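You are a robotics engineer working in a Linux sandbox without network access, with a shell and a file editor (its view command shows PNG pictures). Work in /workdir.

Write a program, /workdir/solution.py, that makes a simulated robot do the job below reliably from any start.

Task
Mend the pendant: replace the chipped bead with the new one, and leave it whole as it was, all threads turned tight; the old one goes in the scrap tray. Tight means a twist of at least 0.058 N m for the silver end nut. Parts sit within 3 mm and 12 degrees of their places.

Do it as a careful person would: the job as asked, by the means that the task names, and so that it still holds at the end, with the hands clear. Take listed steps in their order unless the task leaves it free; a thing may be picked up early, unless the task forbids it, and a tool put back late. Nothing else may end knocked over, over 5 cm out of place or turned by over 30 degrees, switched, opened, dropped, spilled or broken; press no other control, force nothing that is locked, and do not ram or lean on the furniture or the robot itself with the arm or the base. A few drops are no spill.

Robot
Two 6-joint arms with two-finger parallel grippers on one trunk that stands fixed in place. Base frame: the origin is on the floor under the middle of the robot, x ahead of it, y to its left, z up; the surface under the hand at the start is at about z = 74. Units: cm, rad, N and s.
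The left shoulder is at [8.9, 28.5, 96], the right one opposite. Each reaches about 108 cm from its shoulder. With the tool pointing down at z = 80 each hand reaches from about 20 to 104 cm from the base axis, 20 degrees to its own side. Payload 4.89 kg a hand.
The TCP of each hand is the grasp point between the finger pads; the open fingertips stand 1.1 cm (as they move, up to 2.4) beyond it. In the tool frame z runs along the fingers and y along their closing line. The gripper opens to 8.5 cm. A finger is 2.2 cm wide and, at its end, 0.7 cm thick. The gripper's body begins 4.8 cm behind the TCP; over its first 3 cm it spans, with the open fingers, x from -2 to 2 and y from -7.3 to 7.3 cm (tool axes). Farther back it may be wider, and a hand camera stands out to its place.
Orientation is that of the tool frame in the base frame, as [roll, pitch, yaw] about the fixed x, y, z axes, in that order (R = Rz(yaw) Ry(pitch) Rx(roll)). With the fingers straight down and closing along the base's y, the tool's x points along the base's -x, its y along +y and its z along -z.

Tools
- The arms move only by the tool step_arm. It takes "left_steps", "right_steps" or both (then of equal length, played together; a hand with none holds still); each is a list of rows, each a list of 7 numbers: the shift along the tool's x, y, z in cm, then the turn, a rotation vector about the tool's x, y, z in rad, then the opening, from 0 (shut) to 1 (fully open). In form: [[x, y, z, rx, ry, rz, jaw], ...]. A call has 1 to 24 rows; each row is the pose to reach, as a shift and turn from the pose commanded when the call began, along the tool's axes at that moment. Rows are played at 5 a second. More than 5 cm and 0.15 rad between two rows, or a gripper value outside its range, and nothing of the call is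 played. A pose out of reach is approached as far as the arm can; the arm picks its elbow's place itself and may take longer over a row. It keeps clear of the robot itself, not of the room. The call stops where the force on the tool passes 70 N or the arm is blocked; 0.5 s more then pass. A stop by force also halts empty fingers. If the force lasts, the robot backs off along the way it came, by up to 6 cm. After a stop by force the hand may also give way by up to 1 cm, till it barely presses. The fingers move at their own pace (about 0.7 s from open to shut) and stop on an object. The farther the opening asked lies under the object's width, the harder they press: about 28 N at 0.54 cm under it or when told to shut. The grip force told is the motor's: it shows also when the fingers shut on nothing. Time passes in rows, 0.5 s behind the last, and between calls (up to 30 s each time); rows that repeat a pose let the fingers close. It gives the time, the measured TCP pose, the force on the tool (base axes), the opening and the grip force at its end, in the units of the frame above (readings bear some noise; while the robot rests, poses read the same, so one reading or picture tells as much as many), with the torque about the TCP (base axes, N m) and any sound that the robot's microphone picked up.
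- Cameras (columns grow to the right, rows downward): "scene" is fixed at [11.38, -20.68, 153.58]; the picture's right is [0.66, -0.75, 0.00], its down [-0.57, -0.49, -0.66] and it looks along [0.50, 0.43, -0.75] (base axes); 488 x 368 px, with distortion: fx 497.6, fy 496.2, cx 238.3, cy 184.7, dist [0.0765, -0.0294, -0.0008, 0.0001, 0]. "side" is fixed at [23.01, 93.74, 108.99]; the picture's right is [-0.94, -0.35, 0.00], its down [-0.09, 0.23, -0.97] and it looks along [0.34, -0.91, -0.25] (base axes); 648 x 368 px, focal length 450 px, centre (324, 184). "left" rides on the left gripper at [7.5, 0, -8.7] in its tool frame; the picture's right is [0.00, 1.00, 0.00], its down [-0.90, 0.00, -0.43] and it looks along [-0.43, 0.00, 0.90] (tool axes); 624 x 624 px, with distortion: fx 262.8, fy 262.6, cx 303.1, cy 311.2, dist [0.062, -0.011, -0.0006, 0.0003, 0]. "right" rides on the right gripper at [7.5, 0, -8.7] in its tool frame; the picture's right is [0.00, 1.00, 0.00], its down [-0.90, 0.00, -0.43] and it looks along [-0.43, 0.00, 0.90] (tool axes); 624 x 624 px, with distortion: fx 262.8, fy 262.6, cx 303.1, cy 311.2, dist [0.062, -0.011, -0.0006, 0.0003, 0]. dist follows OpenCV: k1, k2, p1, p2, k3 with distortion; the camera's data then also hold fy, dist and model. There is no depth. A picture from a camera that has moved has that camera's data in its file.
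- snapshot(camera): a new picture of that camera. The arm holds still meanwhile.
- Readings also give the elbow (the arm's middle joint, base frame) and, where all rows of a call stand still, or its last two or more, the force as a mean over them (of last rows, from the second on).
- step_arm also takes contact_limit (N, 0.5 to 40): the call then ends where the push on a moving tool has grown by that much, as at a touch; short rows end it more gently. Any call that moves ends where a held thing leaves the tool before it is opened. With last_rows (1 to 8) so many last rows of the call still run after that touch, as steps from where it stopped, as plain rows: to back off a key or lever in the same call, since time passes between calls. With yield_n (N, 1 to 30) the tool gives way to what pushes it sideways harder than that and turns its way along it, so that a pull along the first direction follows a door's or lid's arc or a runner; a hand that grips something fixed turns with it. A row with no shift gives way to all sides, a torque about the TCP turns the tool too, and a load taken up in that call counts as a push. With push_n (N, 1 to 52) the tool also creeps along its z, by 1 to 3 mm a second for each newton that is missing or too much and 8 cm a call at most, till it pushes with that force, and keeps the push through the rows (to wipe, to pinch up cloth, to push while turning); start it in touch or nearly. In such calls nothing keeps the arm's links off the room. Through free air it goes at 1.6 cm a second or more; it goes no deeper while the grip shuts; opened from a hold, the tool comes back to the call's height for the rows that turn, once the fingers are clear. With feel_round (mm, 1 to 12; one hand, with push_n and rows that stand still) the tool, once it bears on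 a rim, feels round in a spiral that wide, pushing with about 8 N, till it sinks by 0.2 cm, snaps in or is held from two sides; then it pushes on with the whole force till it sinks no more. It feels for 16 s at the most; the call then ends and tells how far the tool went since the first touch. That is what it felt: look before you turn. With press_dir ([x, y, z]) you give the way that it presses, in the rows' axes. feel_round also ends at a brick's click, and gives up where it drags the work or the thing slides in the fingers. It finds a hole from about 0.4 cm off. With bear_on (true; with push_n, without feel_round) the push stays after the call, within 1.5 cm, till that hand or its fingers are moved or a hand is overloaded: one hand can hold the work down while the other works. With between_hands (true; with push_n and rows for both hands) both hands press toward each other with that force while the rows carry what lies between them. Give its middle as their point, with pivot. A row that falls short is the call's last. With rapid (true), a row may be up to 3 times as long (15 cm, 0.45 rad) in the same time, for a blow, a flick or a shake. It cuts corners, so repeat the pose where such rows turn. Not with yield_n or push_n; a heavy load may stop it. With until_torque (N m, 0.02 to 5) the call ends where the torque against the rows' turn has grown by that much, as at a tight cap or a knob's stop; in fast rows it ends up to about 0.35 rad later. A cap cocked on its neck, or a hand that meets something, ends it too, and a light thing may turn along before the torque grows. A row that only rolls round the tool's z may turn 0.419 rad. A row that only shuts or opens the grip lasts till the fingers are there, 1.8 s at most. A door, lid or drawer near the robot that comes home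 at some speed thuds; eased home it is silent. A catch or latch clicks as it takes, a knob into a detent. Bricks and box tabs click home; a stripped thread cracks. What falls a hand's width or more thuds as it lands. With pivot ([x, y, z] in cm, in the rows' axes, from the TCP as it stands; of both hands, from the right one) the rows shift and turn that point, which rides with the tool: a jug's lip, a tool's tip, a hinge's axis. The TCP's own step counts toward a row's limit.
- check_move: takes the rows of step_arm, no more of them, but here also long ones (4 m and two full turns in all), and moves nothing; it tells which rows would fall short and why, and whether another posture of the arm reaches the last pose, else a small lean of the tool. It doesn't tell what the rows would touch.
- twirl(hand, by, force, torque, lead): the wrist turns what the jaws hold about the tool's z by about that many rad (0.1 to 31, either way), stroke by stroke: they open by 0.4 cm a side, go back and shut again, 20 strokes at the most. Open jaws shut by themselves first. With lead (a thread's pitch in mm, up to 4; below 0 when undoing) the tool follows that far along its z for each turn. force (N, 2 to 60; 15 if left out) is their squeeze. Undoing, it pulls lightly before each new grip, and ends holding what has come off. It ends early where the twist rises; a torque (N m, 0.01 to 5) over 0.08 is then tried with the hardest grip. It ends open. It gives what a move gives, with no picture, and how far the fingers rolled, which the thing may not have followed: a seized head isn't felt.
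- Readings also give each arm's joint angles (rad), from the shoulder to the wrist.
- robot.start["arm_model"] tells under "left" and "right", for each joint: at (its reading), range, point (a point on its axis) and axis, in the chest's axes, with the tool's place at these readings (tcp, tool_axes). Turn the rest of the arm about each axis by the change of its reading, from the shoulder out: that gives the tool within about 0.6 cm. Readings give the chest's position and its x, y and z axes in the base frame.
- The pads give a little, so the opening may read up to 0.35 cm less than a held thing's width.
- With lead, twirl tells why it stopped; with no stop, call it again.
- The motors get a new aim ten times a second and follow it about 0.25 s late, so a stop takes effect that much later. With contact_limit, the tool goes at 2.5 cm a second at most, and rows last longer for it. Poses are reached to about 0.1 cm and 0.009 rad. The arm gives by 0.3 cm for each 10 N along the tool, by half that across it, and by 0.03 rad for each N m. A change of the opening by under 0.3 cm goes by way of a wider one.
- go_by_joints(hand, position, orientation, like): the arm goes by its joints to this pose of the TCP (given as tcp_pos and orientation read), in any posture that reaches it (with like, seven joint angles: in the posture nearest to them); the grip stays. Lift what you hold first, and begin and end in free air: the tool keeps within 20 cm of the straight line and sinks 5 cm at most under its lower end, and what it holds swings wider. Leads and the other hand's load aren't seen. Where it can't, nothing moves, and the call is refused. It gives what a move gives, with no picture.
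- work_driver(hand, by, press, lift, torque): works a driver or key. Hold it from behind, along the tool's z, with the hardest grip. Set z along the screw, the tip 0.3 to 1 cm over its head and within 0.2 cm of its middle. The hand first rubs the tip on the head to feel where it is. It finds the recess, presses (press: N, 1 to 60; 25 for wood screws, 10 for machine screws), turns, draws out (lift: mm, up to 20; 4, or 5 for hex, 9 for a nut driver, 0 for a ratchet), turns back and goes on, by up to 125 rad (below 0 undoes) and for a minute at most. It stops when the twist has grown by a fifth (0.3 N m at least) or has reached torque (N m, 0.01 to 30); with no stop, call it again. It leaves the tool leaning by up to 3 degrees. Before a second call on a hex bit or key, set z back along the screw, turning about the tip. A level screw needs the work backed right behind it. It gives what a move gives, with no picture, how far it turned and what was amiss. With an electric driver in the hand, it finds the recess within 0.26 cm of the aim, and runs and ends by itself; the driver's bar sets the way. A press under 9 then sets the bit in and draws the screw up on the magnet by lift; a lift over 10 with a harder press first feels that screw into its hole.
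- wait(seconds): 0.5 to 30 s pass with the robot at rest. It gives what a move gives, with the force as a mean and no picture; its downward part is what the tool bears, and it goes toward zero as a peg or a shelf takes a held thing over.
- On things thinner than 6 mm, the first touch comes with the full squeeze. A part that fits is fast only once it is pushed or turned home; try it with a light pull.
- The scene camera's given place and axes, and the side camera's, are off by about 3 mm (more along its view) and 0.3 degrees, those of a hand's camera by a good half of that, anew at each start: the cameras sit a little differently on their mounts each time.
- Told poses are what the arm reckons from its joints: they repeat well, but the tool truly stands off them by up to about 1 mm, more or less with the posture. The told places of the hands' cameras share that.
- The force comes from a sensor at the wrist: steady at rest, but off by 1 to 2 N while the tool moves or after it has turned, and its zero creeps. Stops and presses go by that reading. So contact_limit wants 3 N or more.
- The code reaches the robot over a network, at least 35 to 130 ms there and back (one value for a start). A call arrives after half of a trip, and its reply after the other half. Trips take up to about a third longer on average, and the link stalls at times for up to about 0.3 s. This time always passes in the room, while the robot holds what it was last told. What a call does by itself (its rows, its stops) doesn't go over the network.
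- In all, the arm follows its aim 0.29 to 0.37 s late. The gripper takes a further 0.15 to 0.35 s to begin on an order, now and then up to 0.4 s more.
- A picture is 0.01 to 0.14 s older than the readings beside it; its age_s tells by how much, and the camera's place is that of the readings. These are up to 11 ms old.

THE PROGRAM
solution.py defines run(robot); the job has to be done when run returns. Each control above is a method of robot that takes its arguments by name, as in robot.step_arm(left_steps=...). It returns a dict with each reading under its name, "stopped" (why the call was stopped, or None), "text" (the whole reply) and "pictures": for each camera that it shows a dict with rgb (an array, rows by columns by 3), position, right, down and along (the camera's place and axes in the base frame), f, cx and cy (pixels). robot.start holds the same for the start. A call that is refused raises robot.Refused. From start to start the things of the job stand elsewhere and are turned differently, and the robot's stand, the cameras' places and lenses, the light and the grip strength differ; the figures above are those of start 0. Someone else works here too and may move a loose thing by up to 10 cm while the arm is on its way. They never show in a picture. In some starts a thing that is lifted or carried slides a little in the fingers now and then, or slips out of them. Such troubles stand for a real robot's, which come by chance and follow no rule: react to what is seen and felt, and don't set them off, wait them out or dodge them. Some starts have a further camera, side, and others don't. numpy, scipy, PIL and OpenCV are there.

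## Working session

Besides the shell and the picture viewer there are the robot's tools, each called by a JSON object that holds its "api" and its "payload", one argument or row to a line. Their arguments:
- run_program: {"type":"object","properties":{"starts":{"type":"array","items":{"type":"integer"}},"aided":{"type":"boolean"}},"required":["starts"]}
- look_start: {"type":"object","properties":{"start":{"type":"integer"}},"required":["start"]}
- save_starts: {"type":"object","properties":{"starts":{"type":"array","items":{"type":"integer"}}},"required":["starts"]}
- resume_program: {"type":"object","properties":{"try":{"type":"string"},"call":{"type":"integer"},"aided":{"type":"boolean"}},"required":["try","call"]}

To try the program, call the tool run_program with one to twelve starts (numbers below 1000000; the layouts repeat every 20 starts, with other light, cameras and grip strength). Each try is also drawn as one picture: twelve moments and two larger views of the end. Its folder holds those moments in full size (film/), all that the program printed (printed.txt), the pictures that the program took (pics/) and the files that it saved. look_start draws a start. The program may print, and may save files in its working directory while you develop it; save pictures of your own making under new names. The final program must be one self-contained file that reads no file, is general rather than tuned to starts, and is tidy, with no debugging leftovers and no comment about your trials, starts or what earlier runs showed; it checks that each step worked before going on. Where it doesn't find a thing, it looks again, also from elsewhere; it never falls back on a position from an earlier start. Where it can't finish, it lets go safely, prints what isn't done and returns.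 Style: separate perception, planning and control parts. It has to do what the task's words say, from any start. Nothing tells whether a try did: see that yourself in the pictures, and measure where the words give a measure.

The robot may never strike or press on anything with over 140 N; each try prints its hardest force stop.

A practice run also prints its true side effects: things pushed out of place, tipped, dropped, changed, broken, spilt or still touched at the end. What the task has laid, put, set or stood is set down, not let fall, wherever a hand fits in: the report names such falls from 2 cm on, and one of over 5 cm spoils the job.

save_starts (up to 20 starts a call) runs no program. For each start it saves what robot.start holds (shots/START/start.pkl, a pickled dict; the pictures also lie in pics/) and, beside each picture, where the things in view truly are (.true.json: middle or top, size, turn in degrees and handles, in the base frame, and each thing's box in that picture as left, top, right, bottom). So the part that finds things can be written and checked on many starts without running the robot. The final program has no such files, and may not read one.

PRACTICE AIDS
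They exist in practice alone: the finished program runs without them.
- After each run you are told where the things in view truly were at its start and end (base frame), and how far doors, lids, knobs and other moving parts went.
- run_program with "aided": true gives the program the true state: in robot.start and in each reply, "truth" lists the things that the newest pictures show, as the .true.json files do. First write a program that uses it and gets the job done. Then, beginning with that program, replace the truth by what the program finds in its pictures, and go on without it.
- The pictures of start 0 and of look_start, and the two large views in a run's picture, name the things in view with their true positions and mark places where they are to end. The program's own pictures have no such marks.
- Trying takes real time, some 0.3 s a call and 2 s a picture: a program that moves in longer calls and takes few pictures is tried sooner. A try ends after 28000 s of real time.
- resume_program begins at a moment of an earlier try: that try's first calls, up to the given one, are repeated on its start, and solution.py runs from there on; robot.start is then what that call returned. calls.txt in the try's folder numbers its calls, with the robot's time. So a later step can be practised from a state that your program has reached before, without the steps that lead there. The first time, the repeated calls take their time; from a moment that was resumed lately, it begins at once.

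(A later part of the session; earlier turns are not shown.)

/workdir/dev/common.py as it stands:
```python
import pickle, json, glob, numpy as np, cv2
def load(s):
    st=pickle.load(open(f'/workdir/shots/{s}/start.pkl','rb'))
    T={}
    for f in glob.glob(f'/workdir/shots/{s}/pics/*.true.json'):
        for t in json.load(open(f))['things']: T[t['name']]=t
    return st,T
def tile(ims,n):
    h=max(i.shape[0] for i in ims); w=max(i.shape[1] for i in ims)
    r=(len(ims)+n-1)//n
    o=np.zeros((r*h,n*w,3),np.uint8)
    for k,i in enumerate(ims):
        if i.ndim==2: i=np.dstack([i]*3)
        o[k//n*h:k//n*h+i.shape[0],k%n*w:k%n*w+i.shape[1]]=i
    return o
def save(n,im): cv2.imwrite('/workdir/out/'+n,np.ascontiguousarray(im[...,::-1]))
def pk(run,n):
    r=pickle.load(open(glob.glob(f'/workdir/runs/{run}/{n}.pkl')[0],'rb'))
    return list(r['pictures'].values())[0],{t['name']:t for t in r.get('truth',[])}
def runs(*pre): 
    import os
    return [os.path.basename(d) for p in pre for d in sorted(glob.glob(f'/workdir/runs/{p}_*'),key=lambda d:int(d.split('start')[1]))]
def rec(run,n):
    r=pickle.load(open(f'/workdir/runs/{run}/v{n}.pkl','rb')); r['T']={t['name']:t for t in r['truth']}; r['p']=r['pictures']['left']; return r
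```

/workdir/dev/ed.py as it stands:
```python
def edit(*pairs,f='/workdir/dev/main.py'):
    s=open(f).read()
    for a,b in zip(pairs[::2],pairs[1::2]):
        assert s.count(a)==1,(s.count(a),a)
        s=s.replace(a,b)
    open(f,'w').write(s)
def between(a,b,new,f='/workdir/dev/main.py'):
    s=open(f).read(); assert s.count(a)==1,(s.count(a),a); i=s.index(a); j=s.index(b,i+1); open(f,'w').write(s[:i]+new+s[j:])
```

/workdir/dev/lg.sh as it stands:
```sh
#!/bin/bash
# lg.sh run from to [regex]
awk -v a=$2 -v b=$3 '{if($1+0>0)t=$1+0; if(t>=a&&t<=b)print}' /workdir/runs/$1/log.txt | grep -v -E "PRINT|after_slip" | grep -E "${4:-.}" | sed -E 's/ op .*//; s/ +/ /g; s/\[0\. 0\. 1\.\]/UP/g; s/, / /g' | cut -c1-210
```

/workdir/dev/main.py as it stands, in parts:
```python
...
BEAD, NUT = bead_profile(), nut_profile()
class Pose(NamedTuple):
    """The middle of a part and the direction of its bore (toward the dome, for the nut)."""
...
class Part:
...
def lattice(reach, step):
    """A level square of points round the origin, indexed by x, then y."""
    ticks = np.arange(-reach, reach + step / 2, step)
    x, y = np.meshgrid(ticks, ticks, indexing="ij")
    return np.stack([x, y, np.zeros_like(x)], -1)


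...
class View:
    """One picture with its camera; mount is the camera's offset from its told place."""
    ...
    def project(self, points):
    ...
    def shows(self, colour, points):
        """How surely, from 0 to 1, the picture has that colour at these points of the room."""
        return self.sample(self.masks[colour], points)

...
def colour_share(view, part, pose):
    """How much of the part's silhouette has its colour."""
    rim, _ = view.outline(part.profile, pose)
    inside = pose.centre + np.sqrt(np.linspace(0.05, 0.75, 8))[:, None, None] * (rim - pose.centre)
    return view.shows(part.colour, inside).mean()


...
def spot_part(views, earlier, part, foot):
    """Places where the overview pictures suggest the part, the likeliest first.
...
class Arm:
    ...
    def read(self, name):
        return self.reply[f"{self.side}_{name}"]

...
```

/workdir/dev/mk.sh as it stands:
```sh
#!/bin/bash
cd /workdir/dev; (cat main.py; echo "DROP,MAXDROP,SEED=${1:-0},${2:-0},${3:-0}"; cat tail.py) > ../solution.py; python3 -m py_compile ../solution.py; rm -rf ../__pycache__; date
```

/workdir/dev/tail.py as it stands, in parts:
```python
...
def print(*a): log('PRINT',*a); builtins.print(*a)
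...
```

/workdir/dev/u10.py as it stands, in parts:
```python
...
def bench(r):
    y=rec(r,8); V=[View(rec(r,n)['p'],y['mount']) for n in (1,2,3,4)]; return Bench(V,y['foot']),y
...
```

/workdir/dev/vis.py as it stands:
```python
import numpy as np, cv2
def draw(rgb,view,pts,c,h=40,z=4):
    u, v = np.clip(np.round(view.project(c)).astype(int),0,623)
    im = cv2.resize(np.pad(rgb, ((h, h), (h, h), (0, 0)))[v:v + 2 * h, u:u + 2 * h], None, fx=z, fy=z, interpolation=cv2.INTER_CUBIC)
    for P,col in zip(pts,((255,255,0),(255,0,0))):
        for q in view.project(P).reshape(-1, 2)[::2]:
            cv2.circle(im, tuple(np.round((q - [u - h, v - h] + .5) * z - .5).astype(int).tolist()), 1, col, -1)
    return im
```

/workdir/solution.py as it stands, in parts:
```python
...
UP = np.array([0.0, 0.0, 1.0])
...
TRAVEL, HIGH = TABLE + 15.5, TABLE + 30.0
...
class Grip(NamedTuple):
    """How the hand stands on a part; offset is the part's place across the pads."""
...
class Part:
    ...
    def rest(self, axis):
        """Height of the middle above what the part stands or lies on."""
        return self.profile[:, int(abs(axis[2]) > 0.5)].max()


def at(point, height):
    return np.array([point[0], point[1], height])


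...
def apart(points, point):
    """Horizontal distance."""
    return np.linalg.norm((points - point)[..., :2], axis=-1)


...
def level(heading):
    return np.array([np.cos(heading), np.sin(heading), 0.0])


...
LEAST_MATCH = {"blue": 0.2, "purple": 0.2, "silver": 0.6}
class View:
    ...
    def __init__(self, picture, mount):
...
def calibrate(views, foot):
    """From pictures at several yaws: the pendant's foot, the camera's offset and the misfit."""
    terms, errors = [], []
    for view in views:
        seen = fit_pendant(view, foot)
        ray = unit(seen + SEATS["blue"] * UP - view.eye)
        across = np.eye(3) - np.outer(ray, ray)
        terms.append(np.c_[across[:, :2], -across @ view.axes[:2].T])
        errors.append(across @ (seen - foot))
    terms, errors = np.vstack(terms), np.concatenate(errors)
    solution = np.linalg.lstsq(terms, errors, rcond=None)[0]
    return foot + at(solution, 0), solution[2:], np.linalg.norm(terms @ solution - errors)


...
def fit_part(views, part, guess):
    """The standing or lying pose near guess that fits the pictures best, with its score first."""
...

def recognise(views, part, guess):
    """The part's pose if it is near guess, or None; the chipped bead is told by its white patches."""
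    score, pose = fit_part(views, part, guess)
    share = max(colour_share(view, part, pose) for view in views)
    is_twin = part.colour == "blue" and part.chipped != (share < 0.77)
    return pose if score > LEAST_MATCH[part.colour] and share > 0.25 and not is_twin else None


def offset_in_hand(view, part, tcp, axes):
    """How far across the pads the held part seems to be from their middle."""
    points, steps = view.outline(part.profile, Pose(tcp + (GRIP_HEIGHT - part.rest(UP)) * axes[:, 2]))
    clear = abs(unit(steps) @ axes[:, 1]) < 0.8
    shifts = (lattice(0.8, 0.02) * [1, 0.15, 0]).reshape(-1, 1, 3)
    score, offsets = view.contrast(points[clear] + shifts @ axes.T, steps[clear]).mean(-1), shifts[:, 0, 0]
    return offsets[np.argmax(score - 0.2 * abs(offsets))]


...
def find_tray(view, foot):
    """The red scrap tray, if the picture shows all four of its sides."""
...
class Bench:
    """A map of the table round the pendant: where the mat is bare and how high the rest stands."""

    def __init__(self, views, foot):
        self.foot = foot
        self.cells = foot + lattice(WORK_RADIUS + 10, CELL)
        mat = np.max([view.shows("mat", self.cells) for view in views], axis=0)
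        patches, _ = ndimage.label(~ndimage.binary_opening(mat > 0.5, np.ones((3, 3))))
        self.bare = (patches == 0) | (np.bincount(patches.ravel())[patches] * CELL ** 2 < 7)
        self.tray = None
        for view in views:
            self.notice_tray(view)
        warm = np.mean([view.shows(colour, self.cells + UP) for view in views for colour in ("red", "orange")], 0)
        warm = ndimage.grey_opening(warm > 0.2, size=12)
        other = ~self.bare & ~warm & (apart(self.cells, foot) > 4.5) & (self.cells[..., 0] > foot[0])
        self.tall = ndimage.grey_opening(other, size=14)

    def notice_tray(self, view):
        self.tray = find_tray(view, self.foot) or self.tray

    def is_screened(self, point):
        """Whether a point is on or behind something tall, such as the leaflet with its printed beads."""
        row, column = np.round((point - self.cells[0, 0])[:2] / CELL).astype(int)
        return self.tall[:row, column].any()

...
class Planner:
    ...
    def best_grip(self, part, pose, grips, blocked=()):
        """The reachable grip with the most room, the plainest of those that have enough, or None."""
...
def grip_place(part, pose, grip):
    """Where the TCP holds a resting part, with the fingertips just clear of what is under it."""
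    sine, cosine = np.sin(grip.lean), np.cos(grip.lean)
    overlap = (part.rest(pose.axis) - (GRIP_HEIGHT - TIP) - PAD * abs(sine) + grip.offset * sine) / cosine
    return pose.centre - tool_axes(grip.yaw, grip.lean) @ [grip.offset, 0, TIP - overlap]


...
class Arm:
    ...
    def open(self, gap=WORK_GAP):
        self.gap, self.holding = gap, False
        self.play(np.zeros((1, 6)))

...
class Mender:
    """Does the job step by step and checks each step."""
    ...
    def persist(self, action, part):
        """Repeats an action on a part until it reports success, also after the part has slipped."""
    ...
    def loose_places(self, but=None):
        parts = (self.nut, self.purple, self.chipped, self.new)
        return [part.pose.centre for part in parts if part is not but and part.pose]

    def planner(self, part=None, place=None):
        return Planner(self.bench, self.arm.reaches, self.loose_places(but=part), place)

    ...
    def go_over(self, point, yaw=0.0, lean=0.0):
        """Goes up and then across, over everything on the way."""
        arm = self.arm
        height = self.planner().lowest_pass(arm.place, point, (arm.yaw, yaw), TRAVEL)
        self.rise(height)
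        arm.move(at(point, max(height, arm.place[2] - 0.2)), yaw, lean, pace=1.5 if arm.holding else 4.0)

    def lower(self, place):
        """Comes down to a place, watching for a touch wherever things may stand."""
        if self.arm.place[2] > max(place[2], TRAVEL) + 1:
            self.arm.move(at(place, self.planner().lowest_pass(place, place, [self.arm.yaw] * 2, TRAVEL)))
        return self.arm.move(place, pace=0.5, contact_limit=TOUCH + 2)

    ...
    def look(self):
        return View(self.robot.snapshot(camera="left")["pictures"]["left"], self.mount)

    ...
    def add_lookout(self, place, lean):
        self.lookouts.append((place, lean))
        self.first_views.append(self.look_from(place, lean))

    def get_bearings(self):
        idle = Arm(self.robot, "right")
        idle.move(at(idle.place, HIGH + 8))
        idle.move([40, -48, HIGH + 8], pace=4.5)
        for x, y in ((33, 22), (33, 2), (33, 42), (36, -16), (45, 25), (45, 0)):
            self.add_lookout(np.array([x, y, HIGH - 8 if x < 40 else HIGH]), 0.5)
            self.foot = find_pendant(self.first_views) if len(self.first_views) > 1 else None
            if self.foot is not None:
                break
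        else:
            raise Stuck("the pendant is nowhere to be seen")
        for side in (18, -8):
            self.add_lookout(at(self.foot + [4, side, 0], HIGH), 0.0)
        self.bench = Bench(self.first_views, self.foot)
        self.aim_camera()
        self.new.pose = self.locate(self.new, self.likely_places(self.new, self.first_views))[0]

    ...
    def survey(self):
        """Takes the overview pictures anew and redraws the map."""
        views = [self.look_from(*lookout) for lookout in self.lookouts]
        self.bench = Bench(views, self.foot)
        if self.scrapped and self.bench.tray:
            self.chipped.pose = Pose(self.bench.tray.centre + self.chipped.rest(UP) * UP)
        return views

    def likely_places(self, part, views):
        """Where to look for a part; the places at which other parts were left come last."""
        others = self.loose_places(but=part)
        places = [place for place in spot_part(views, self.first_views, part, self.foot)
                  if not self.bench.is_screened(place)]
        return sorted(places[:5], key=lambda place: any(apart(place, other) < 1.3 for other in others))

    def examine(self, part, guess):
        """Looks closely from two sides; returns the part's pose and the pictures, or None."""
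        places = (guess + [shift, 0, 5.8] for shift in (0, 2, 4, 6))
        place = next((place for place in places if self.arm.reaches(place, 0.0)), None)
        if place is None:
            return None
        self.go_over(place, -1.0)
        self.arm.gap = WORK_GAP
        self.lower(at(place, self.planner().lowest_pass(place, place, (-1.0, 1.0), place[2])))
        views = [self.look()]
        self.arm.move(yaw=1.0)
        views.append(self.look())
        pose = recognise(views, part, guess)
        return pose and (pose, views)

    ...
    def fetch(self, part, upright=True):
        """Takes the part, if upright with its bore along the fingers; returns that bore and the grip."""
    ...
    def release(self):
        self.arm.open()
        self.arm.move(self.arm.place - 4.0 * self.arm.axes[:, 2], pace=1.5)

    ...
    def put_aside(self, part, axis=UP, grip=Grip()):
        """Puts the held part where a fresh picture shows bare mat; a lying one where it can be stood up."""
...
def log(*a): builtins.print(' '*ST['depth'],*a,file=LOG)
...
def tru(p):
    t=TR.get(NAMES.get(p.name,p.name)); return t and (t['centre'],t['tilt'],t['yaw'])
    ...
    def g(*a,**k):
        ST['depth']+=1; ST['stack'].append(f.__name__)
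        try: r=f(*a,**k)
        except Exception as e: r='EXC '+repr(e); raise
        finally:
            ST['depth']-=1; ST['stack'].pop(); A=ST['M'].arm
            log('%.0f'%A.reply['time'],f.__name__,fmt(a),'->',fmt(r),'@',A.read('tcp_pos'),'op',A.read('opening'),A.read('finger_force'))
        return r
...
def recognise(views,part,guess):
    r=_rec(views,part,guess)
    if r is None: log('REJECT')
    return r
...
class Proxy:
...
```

```bash
cd /workdir/dev; python3 - <<'E'
from common import *
from main import *
from vis import draw
ims=[]
c=np.array([48.16,-8.7,75.05]); ch=Part('c','blue',BEAD,True)
for n in (27,28):
    x=rec('022_start44',n); v=View(x['p'],x['mount']); print(colour_share(v,ch,Pose(c))); ims.append(draw(x['p']['rgb'],v,[],c,h=52,z=3))
c=np.array([21.1,20.9,74.65])
for n in (42,44):
    x=rec('022_start42',n); v=View(x['p'],x['mount']); im=x['p']['rgb'].copy(); cv2.circle(im,tuple(v.project(c).astype(int).tolist()),20,(255,255,0),2); ims.append(cv2.resize(im,(312,312),interpolation=cv2.INTER_AREA))
R=[rec('022_start42',n) for n in (42,43,44,45)]; V=[View(x['p'],x['mount']) for x in R]
print([(v.project(c).round(),v.shows('purple',c+lattice(.4,.1)).mean()) for v in V]); print(spot_part(V,V,Part('','purple',BEAD),R[0]['foot']))
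save('a.png',tile(ims,4))
E
./lg.sh 022_start53 150 215 | cut -c1-170; ./lg.sh 022_start53 381 400 | cut -c1-170
```

```text
0.7525496
0.79141843
[(array([ 280., -117.]), np.float32(0.0)), (array([ 683., -112.]), np.float32(0.0)), (array([116.,  -9.]), np.float32(0.0)), (array([385.,  -9.]), np.float32(0.0))]
[[40.17108073  1.71243186 75.8       ]
 [77.42108073 19.71243186 74.8       ]
 [76.17108073 19.46243186 75.8       ]
 [77.42108073  2.71243186 74.8       ]
 [66.17108073 32.96243186 74.8       ]
 [66.17108073 27.21243186 74.8       ]
 [64.42108073 31.71243186 75.8       ]
 [64.42108073 26.96243186 75.8       ]]
 187 take_off ( <end nut ([46.0 6.0 87.8] 0 84.0)>) -> None @ [46.06 6.02 89.49]
 TOUCH 199.3 [36.09 8.03 78.06] [0.0 -0.6 1.1]
 201 put_down ( <end nut ([36.1 8.0 74.8] 0 -34.0)> [36.06 8.05 74. ] UP (0.00 0.00 0.00)) -> EXC Slipped() @ [36.08 8.03 78.06]
 201 park ( <end nut ([36.1 8.0 74.8] 0 -34.0)>) -> EXC Slipped() @ [36.08 8.03 78.06]
 212 feel ( [46.06 6.05 87.23] 0.30) -> False @ [46.0 6.02 87.26]
 381 grasp ( <chipped bead ([44.3 -6.9 74.9] 90 3.0)> (1.57 0 0.50)) -> True @ [44.28 -6.43 76.53]
 397 feel ( [ 45.43 -13.2 76.22]) -> True @ [45.49 -13.26 76.92]
 399 put_down ( <chipped bead ([45.0 -13.4 75.3] 90 -89.0)> [ 44.93 -13.2 74.4 ] [0. 1. 0.] (0.00 0 0.50)) -> True @ [45.46 -13.23 80.91]
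```

View /workdir/out/a.png

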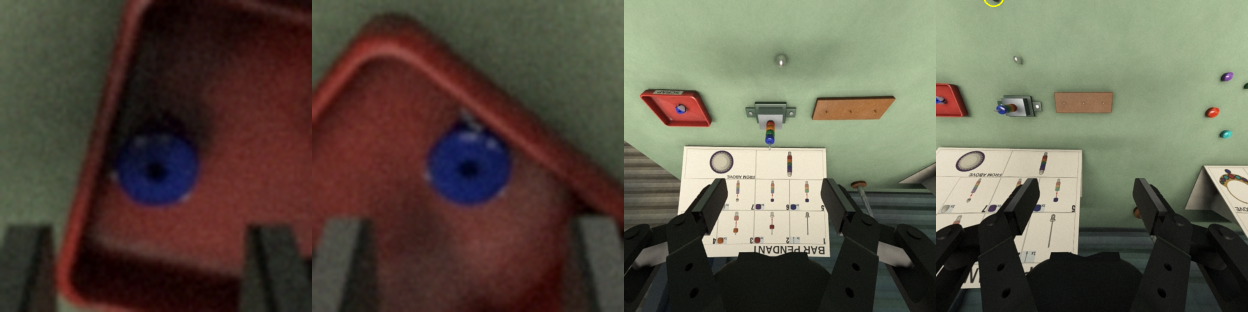

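```bash
cd /workdir/dev && python3 - <<'E'
from ed import *
between('def recognise(','def offset_in_hand(','''def recognise(views, part, guess):
    """The part's pose if it is near guess, or None; the new bead must show no white patches."""
    score, pose = fit_part(views, part, guess)
    share = max(colour_share(view, part, pose) for view in views)
    least_share = 0.77 if part.colour == "blue" and not part.chipped else 0.25
    return pose if score > LEAST_MATCH[part.colour] and share > least_share else None


''')
between('    def likely_places(','    def examine(','''    def likely_places(self, part, views):
        """Where to look for a part, away from the others; for the chipped bead, the less blue places first."""
        others = self.loose_places(but=part)
        places = [place for place in spot_part(views, self.first_views, part, self.foot)
                  if not self.bench.is_screened(place) and all(apart(place, other) > 1.3 for other in others)]
        return places[:3][::-1] if part.chipped else places[:5]

''')
edit('self.add_lookout(at(self.foot + [4, side, 0], HIGH), 0.0)','self.add_lookout(at(self.foot + [4, side, 0], HIGH), -0.12)')
E
cat > x23.py <<'E'

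def run(robot):
    robot=Proxy(robot); M=Mender(robot); A=M.arm; M.get_bearings(); rng=robot.rng; n=M.new; f=M.foot
    def frame(k): t=TR[k]; return at(t['centre'],74),level(np.radians(t['yaw'])),level(np.radians(t['yaw']+90))
    L,lu,lv=frame('leaflet'); T=M.bench.tray; B=frame('bead board')[0]
    spots=dict(near=f+[-19,rng.uniform(-5,5),0],corner=T.centre+T.axes@(np.array([3.5,2.3])*rng.choice([-1,1],2)),
      front=L+lu*np.clip((f-L)@lu+rng.choice([-8,8]),-19,19)-lv*11.8,board=B+[rng.uniform(-2,2),rng.uniform(-5,5),0],
      side=L-lu*24.5-lv*rng.uniform(2,7),stand=f+3.9*level(rng.uniform(0,6.3)),byboard=B+[-4.2,rng.uniform(-5,5),0])
    for k,s in spots.items():
        try:
            M.persist(lambda p:M.fetch(p),n); log('HELD',tru(n)); builtins.print('ok',end=' ')
            if k=='byboard' and 0: break
            P=M.planner(n); tgt=Pose(at(s,77.2 if k in('corner','board','stand') else 75.2)); g=P.best_grip(n,tgt,[Grip(y,l) for y in np.linspace(-1.8,1.8,19) for l in (0,-.2,.2,-.4,.4)])
            q=grip_place(n,tgt,g); M.go_over(q,g.yaw,g.lean); M.lower(q); M.release(); M.look(); n.pose=None; log('SPOT',k,tru(n)); builtins.print(k,end=' ')
        except Slipped: n.pose=None; A.open()
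        except Exception as e: log(traceback.format_exc()); builtins.print(repr(e)); return
    M.persist(lambda p:M.fetch(p),n); builtins.print('ok'); M.put_aside(n)
E
./mk.sh 0 0 1; cat x23.py >> ../solution.py
```

```text
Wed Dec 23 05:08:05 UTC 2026
```

{"api": "run_program", "payload": {
  "starts": [42,51,44,46],
  "aided": true
}}

```text
start 42: the program ran to its end; ended at 257 s after 158 calls; force stops 0; side effects: none; picture: runs/023_start42/film.png
truly, at the start (base frame, cm): red bead middle [41.0, 21.0, 78.5], turned -90.0 degrees; orange bead middle [41.0, 21.0, 79.8], turned -90.0 degrees; green bead middle [41.0, 21.0, 81.1], turned -90.0 degrees; new bead middle [48.2, 16.9, 74.6], turned 81.0 degrees; purple bead middle [41.0, 21.0, 83.7], turned -90.0 degrees; silver end nut middle [41.0, 21.0, 85.2], turned -90.0 degrees; chipped bead middle [41.0, 21.0, 82.4], turned -90.0 degrees; barp scrap top [40.0, 2.0, 74.4], turned -90.0 degrees; leaflet middle [62.8, 16.1, 87.3], turned -91.0 degrees; scrap tray middle [40.0, 2.0, 75.1], turned -90.0 degrees; bead board middle [40.0, 38.0, 75.0], turned -90.0 degrees; silver wire spool middle [82.0, -10.0, 75.3], turned 90.0 degrees
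truly, at the end (base frame, cm): red bead middle [41.0, 21.0, 78.5], turned -90.0 degrees; orange bead middle [41.0, 21.0, 79.8], turned -90.0 degrees; green bead middle [41.0, 21.0, 81.1], turned -90.0 degrees; new bead middle [37.6, 5.4, 75.0], turned 75.0 degrees; purple bead middle [41.0, 21.0, 83.7], turned -90.0 degrees; silver end nut middle [41.0, 21.0, 85.2], turned -90.0 degrees; chipped bead middle [41.0, 21.0, 82.4], turned -90.0 degrees; barp scrap top [40.0, 2.0, 74.4], turned -90.0 degrees; scrap tray middle [40.0, 2.0, 75.1], turned -90.0 degrees; leaflet middle [62.8, 16.1, 87.3], turned -91.0 degrees; bead board middle [40.0, 38.0, 75.0], turned -90.0 degrees
ok near ok corner Stuck('the new bead is nowhere to be seen')

start 51: the program ran to its end; ended at 408 s after 249 calls; force stops 0; side effects: none; picture: runs/023_start51/film.png
truly, at the start (base frame, cm): red bead middle [46.0, 11.0, 78.5], turned -90.0 degrees; orange bead middle [46.0, 11.0, 79.8], turned -90.0 degrees; green bead middle [46.0, 11.0, 81.1], turned -90.0 degrees; new bead middle [50.6, 28.5, 74.6], turned 158.0 degrees; purple bead middle [46.0, 11.0, 83.7], turned -90.0 degrees; silver end nut middle [46.0, 11.0, 85.2], turned -90.0 degrees; chipped bead middle [46.0, 11.0, 82.4], turned -90.0 degrees; barp scrap top [45.4, 1.1, 74.4], turned -19.0 degrees; leaflet middle [63.1, 6.5, 87.3], turned -90.0 degrees; scrap tray middle [45.4, 1.1, 75.1], turned -19.0 degrees; pendant bar middle [46.0, 11.0, 80.5], turned -90.0 degrees; bead board middle [45.0, 28.0, 75.0], turned -90.0 degrees; ring mandrel middle [85.0, 50.0, 82.6], turned -90.0 degrees; red carnelian stone middle [48.0, 62.0, 74.8], turned -90.0 degrees; purple amethyst stone middle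 [40.0, 62.0, 74.7], turned -90.0 degrees
truly, at the end (base frame, cm): red bead middle [46.0, 11.0, 78.5], turned -90.0 degrees; orange bead middle [46.0, 11.0, 79.8], turned -90.0 degrees; green bead middle [46.0, 11.0, 81.1], turned -90.0 degrees; new bead middle [41.3, -0.1, 75.0], turned 151.0 degrees; purple bead middle [46.0, 11.0, 83.7], turned -90.0 degrees; silver end nut middle [46.0, 11.0, 85.2], turned -90.0 degrees; chipped bead middle [46.0, 11.0, 82.4], turned -90.0 degrees; barp scrap top [45.4, 1.1, 74.4], turned -19.0 degrees; scrap tray middle [45.4, 1.1, 75.1], turned -19.0 degrees; pendant bar middle [46.0, 11.0, 80.5], turned -90.0 degrees; leaflet middle [63.1, 6.5, 87.3], turned -90.0 degrees; bead board middle [45.0, 28.0, 75.0], turned -90.0 degrees
ok near ok corner Stuck('the new bead is nowhere to be seen')

start 44: the program ran to its end; ended at 220 s after 133 calls; force stops 0; side effects: none; picture: runs/023_start44/film.png
truly, at the start (base frame, cm): red bead middle [46.0, 1.0, 78.5], turned -90.0 degrees; orange bead middle [46.0, 1.0, 79.8], turned -90.0 degrees; green bead middle [46.0, 1.0, 81.1], turned -90.0 degrees; new bead middle [51.8, 11.3, 74.6], turned 2.0 degrees; purple bead middle [46.0, 1.0, 83.7], turned -90.0 degrees; silver end nut middle [46.0, 1.0, 85.2], turned -90.0 degrees; chipped bead middle [46.0, 1.0, 82.4], turned -90.0 degrees; barp scrap top [51.4, -7.3, 74.4], turned 17.0 degrees; ring mandrel middle [85.0, 40.0, 82.6], turned -90.0 degrees; leaflet middle [76.2, 0.2, 87.3], turned -110.0 degrees; bead board middle [45.0, 18.0, 75.0], turned -90.0 degrees; scrap tray middle [51.4, -7.3, 75.1], turned 17.0 degrees; pendant bar middle [46.0, 1.0, 80.5], turned -90.0 degrees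; red carnelian stone middle [48.0, 52.0, 74.8], turned -90.0 degrees; teal turquoise stone middle [54.0, 58.0, 74.7], turned -90.0 degrees
truly, at the end (base frame, cm): red bead middle [46.0, 1.0, 78.5], turned -90.0 degrees; orange bead middle [46.0, 1.0, 79.8], turned -90.0 degrees; green bead middle [46.0, 1.0, 81.1], turned -90.0 degrees; new bead middle [55.3, -8.7, 75.0], turned 0.0 degrees; purple bead middle [46.0, 1.0, 83.7], turned -90.0 degrees; silver end nut middle [46.0, 1.0, 85.2], turned -90.0 degrees; chipped bead middle [46.0, 1.0, 82.4], turned -90.0 degrees; barp scrap top [51.4, -7.3, 74.4], turned 17.0 degrees; scrap tray middle [51.4, -7.3, 75.1], turned 17.0 degrees; pendant bar middle [46.0, 1.0, 80.5], turned -90.0 degrees; leaflet middle [76.2, 0.2, 87.3], turned -110.0 degrees; bead board middle [45.0, 18.0, 75.0], turned -90.0 degrees; silver wire spool middle [87.0, -30.0, 75.3], turned 90.0 degrees
ok near ok corner Stuck('the new bead is nowhere to be seen')

start 46: the program ran to its end; ended at 213 s after 133 calls; force stops 0; side effects: none; picture: runs/023_start46/film.png
truly, at the start (base frame, cm): red bead middle [51.0, 21.0, 78.5], turned -90.0 degrees; orange bead middle [51.0, 21.0, 79.8], turned -90.0 degrees; green bead middle [51.0, 21.0, 81.1], turned -90.0 degrees; new bead middle [51.8, 13.0, 74.6], turned 119.0 degrees; purple bead middle [51.0, 21.0, 83.7], turned -90.0 degrees; silver end nut middle [51.0, 21.0, 85.2], turned -90.0 degrees; chipped bead middle [51.0, 21.0, 82.4], turned -90.0 degrees; barp scrap top [50.0, 2.0, 74.4], turned -90.0 degrees; leaflet middle [66.9, 31.9, 87.3], turned -90.0 degrees; bead board middle [50.0, 38.0, 75.0], turned -90.0 degrees; scrap tray middle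 [50.0, 2.0, 75.1], turned -90.0 degrees; red carnelian stone middle [53.0, 72.0, 74.8], turned -90.0 degrees
truly, at the end (base frame, cm): red bead middle [51.0, 21.0, 78.5], turned -90.0 degrees; orange bead middle [51.0, 21.0, 79.8], turned -90.0 degrees; green bead middle [51.0, 21.0, 81.1], turned -90.0 degrees; new bead middle [47.7, -1.4, 75.0], turned -176.0 degrees; purple bead middle [51.0, 21.0, 83.7], turned -90.0 degrees; silver end nut middle [51.0, 21.0, 85.2], turned -90.0 degrees; chipped bead middle [51.0, 21.0, 82.4], turned -90.0 degrees; barp scrap top [50.0, 2.0, 74.4], turned -90.0 degrees; scrap tray middle [50.0, 2.0, 75.1], turned -90.0 degrees; leaflet middle [66.9, 31.9, 87.3], turned -90.0 degrees; bead board middle [50.0, 38.0, 75.0], turned -90.0 degrees
ok near ok corner Stuck('the new bead is nowhere to be seen')
```

```bash
cd /workdir/dev; for s in 42 51 44 46; do ./lg.sh 023_start$s 0 900 "fit_part|likely" | tail -2 | cut -c1-170; done; cat > u11.py <<'E'
from common import *
from main import *
from vis import draw
import re,sys
ims=[]; ch=Part('c','blue',BEAD)
for r in runs('023'):
    g=re.findall(r'fit_part \(\(V(\d+)',open(f'/workdir/runs/{r}/log.txt').read())[-1]
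    for n in (int(g),int(g)+1):
        x=rec(r,n); c=np.array(x['T']['new bead']['centre']); v=View(x['p'],x['mount']); print('%.2f'%colour_share(v,ch,Pose(c)),end=' '); ims.append(draw(x['p']['rgb'],v,[],c,h=39,z=2))
save('a.png',tile(ims,8))
E
python3 u11.py
```

```text
 243 likely_places ( <new bead ([37.6 5.4 75.0] 0 75.0)> (V32 V33 V34 V35)) -> ([37.42 5.46 75.8 ]) @ [45.28 12.91 103.98]
 256 fit_part ((V36 V37) <new bead ([37.6 5.4 75.0] 0 75.0)> [37.42 5.46 75.8 ]) -> (0.40 ([37.59 5.34 75.05] UP)) @ [37.46 5.41 81.58]
 394 likely_places ( <new bead ([41.3 -0.1 75.0] 0 151.0)> (V58 V59 V60 V61)) -> ([41.26 -0.03 75.8 ]) @ [50.03 2.76 103.98]
 408 fit_part ((V62 V63) <new bead ([41.3 -0.1 75.0] 0 151.0)> [41.26 -0.03 75.8 ]) -> (0.40 ([41.34 -0.18 75.05] UP)) @ [41.31 -0.09 81.65]
 206 likely_places ( <new bead ([55.3 -8.7 75.0] 0 0.0)> (V28 V29 V30 V31)) -> ([54.99 -8.78 75.8 ]) @ [50.1 -7.28 104.02]
 220 fit_part ((V32 V33) <new bead ([55.3 -8.7 75.0] 0 0.0)> [54.99 -8.78 75.8 ]) -> (0.38 ([55.32 -8.76 75.05] UP)) @ [55.03 -8.78 81.64]
 200 likely_places ( <new bead ([47.7 -1.4 75.0] 0 -176.0)> (V28 V29 V30 V31)) -> ([47.7 -1.29 75.8 ]) @ [54.97 12.72 103.96]
 213 fit_part ((V32 V33) <new bead ([47.7 -1.4 75.0] 0 -176.0)> [47.7 -1.29 75.8 ]) -> (0.42 ([47.6 -1.54 75.05] UP)) @ [47.67 -1.29 81.6]
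0.68 0.73 0.67 0.67 0.63 0.76 0.69 0.65 
```

View /workdir/out/a.png

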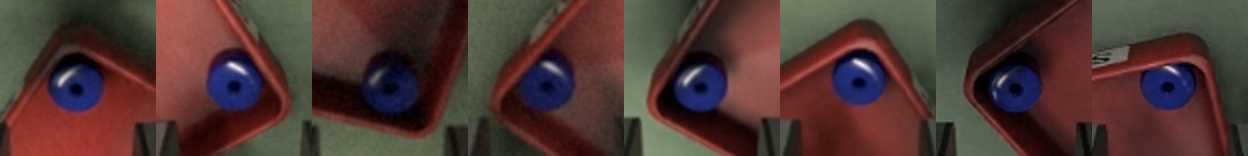

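```bash
cd /workdir/dev && python3 - <<'E'
from ed import *
edit('least_share = 0.77 if','least_share = 0.55 if','the new bead must show no white patches','the new bead must be mostly blue',
'''        self.bench = Bench(views, self.foot)
        if self.scrapped and self.bench.tray:
            self.chipped.pose = Pose(self.bench.tray.centre + self.chipped.rest(UP) * UP)
''','''        tray = self.bench.tray
        self.bench = Bench(views, self.foot, tray)
        if self.scrapped and self.chipped.pose:
            self.chipped.pose = Pose(self.chipped.pose.centre + self.bench.tray.centre - tray.centre)
''',
'''    def __init__(self, views, foot):
        self.foot = foot
''','''    def __init__(self, views, foot, tray=None):
        self.foot, self.tray = foot, tray
''',
'''        self.tray = None
        for view in views:
            self.notice_tray(view)
''','''        for view in views:
            self.tray = find_tray(view, foot) or self.tray
''',
'''    def notice_tray(self, view):
        self.tray = find_tray(view, self.foot) or self.tray

''','')
E
sed -i 's/near=f+\[-19,rng.uniform(-5,5),0\],//' x23.py; ./mk.sh 0 0 1; cat x23.py >> ../solution.py
```

```text
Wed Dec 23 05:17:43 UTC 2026
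```

{"api": "run_program", "payload": {
  "starts": [42,51,44,46],
  "aided": true
}}

```text
start 42: the program ran to its end; ended at 356 s after 213 calls; force stops 0; side effects: none; picture: runs/024_start42/film.png
truly, at the start (base frame, cm): red bead middle [41.0, 21.0, 78.5], turned -90.0 degrees; orange bead middle [41.0, 21.0, 79.8], turned -90.0 degrees; green bead middle [41.0, 21.0, 81.1], turned -90.0 degrees; new bead middle [48.2, 16.9, 74.6], turned 81.0 degrees; purple bead middle [41.0, 21.0, 83.7], turned -90.0 degrees; silver end nut middle [41.0, 21.0, 85.2], turned -90.0 degrees; chipped bead middle [41.0, 21.0, 82.4], turned -90.0 degrees; barp scrap top [40.0, 2.0, 74.4], turned -90.0 degrees; leaflet middle [62.8, 16.1, 87.3], turned -91.0 degrees; scrap tray middle [40.0, 2.0, 75.1], turned -90.0 degrees; bead board middle [40.0, 38.0, 75.0], turned -90.0 degrees; silver wire spool middle [82.0, -10.0, 75.3], turned 90.0 degrees
truly, at the end (base frame, cm): red bead middle [41.0, 21.0, 78.5], turned -90.0 degrees; orange bead middle [41.0, 21.0, 79.8], turned -90.0 degrees; green bead middle [41.0, 21.0, 81.1], turned -90.0 degrees; new bead middle [42.3, 5.2, 75.0], turned 80.0 degrees; purple bead middle [41.0, 21.0, 83.7], turned -90.0 degrees; silver end nut middle [41.0, 21.0, 85.2], turned -90.0 degrees; chipped bead middle [41.0, 21.0, 82.4], turned -90.0 degrees; barp scrap top [40.1, 1.8, 74.4], turned -90.0 degrees; scrap tray middle [40.1, 1.8, 75.1], turned -90.0 degrees; pendant bar middle [41.0, 21.0, 80.5], turned -90.0 degrees; leaflet middle [62.8, 16.1, 87.3], turned -91.0 degrees; bead board middle [40.0, 38.0, 75.0], turned -90.0 degrees; silver wire spool middle [82.0, -10.0, 75.3], turned 90.0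 degrees
ok corner Stuck('the new bead cannot be picked up')

start 51: the program ran to its end; ended at 498 s after 299 calls; force stops 0; side effects: barp scrap was pushed out of place; picture: runs/024_start51/film.png
truly, at the start (base frame, cm): red bead middle [46.0, 11.0, 78.5], turned -90.0 degrees; orange bead middle [46.0, 11.0, 79.8], turned -90.0 degrees; green bead middle [46.0, 11.0, 81.1], turned -90.0 degrees; new bead middle [50.6, 28.5, 74.6], turned 158.0 degrees; purple bead middle [46.0, 11.0, 83.7], turned -90.0 degrees; silver end nut middle [46.0, 11.0, 85.2], turned -90.0 degrees; chipped bead middle [46.0, 11.0, 82.4], turned -90.0 degrees; barp scrap top [45.4, 1.1, 74.4], turned -19.0 degrees; leaflet middle [63.1, 6.5, 87.3], turned -90.0 degrees; scrap tray middle [45.4, 1.1, 75.1], turned -19.0 degrees; pendant bar middle [46.0, 11.0, 80.5], turned -90.0 degrees; bead board middle [45.0, 28.0, 75.0], turned -90.0 degrees; ring mandrel middle [85.0, 50.0, 82.6], turned -90.0 degrees; red carnelian stone middle [48.0, 62.0, 74.8], turned -90.0 degrees; purple amethyst stone middle [40.0, 62.0, 74.7], turned -90.0 degrees
truly, at the end (base frame, cm): red bead middle [46.0, 11.0, 78.5], turned -90.0 degrees; orange bead middle [46.0, 11.0, 79.8], turned -90.0 degrees; green bead middle [46.0, 11.0, 81.1], turned -90.0 degrees; new bead middle [52.2, 3.6, 75.5], turned -107.0 degrees; purple bead middle [46.0, 11.0, 83.7], turned -90.0 degrees; silver end nut middle [46.0, 11.0, 85.2], turned -90.0 degrees; chipped bead middle [46.0, 11.0, 82.4], turned -90.0 degrees; barp scrap top [48.3, 5.9, 76.4], turned 4.0 degrees; scrap tray middle [48.3, 5.5, 77.0], turned 4.0 degrees; pendant bar middle [46.0, 11.0, 80.5], turned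 -90.0 degrees; leaflet middle [63.1, 6.5, 87.3], turned -90.0 degrees; bead board middle [45.0, 28.0, 75.0], turned -90.0 degrees; silver wire spool middle [87.0, -20.0, 75.3], turned 90.0 degrees
ok corner ok front Stuck('the new bead cannot be picked up')

start 44: the program ran to its end; ended at 397 s after 235 calls; force stops 0; side effects: none; picture: runs/024_start44/film.png
truly, at the start (base frame, cm): red bead middle [46.0, 1.0, 78.5], turned -90.0 degrees; orange bead middle [46.0, 1.0, 79.8], turned -90.0 degrees; green bead middle [46.0, 1.0, 81.1], turned -90.0 degrees; new bead middle [51.8, 11.3, 74.6], turned 2.0 degrees; purple bead middle [46.0, 1.0, 83.7], turned -90.0 degrees; silver end nut middle [46.0, 1.0, 85.2], turned -90.0 degrees; chipped bead middle [46.0, 1.0, 82.4], turned -90.0 degrees; barp scrap top [51.4, -7.3, 74.4], turned 17.0 degrees; ring mandrel middle [85.0, 40.0, 82.6], turned -90.0 degrees; leaflet middle [76.2, 0.2, 87.3], turned -110.0 degrees; bead board middle [45.0, 18.0, 75.0], turned -90.0 degrees; scrap tray middle [51.4, -7.3, 75.1], turned 17.0 degrees; pendant bar middle [46.0, 1.0, 80.5], turned -90.0 degrees; red carnelian stone middle [48.0, 52.0, 74.8], turned -90.0 degrees; teal turquoise stone middle [54.0, 58.0, 74.7], turned -90.0 degrees
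truly, at the end (base frame, cm): red bead middle [46.0, 1.0, 78.5], turned -90.0 degrees; orange bead middle [46.0, 1.0, 79.8], turned -90.0 degrees; green bead middle [46.0, 1.0, 81.1], turned -90.0 degrees; new bead middle [54.1, -4.2, 75.0], turned -3.0 degrees; purple bead middle [46.0, 1.0, 83.7], turned -90.0 degrees; silver end nut middle [46.0, 1.0, 85.2], turned -90.0 degrees; chipped bead middle [46.0, 1.0, 82.4], turned -90.0 degrees; barp scrap top [51.4, -7.3, 74.4], turned 17.0 degrees; scrap tray middle [51.4, -7.3, 75.1], turned 17.0 degrees; pendant bar middle [46.0, 1.0, 80.5], turned -90.0 degrees; leaflet middle [76.2, 0.2, 87.3], turned -110.0 degrees; bead board middle [45.0, 18.0, 75.0], turned -90.0 degrees; silver wire spool middle [87.0, -30.0, 75.3], turned 90.0 degrees
ok corner Stuck('the new bead cannot be picked up')

start 46: the program ran to its end; ended at 190 s after 288 calls; force stops 0; side effects: barp scrap was pushed out of place; barp blue is still touched; barp scrap is still touched; picture: runs/024_start46/film.png
truly, at the start (base frame, cm): red bead middle [51.0, 21.0, 78.5], turned -90.0 degrees; orange bead middle [51.0, 21.0, 79.8], turned -90.0 degrees; green bead middle [51.0, 21.0, 81.1], turned -90.0 degrees; new bead middle [51.8, 13.0, 74.6], turned 119.0 degrees; purple bead middle [51.0, 21.0, 83.7], turned -90.0 degrees; silver end nut middle [51.0, 21.0, 85.2], turned -90.0 degrees; chipped bead middle [51.0, 21.0, 82.4], turned -90.0 degrees; barp scrap top [50.0, 2.0, 74.4], turned -90.0 degrees; leaflet middle [66.9, 31.9, 87.3], turned -90.0 degrees; bead board middle [50.0, 38.0, 75.0], turned -90.0 degrees; scrap tray middle [50.0, 2.0, 75.1], turned -90.0 degrees; red carnelian stone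 middle [53.0, 72.0, 74.8], turned -90.0 degrees
truly, at the end (base frame, cm): red bead middle [51.0, 21.0, 78.5], turned -90.0 degrees; orange bead middle [51.0, 21.0, 79.8], turned -90.0 degrees; green bead middle [51.0, 21.0, 81.1], turned -90.0 degrees; new bead middle [39.4, 40.8, 87.5], turned -180.0 degrees; purple bead middle [51.0, 21.0, 83.7], turned -90.0 degrees; silver end nut middle [51.0, 21.0, 85.2], turned -90.0 degrees; chipped bead middle [51.0, 21.0, 82.4], turned -90.0 degrees; barp scrap top [37.5, 37.0, 87.2], turned -90.0 degrees; scrap tray middle [37.6, 37.0, 87.9], turned -90.0 degrees; bead board middle [50.0, 38.0, 75.0], turned -90.0 degrees; pendant bar middle [51.0, 21.0, 80.5], turned -90.0 degrees; leaflet middle [66.9, 31.9, 87.3], turned -90.0 degrees; purple amethyst stone middle [45.0, 72.0, 74.7], turned -90.0 degrees; red carnelian stone middle [53.0, 72.0, 74.8], turned -90.0 degrees; teal turquoise stone middle [59.0, 78.0, 74.7], turned -90.0 degrees
ok corner Stuck('there is no free place for the new bead')
```

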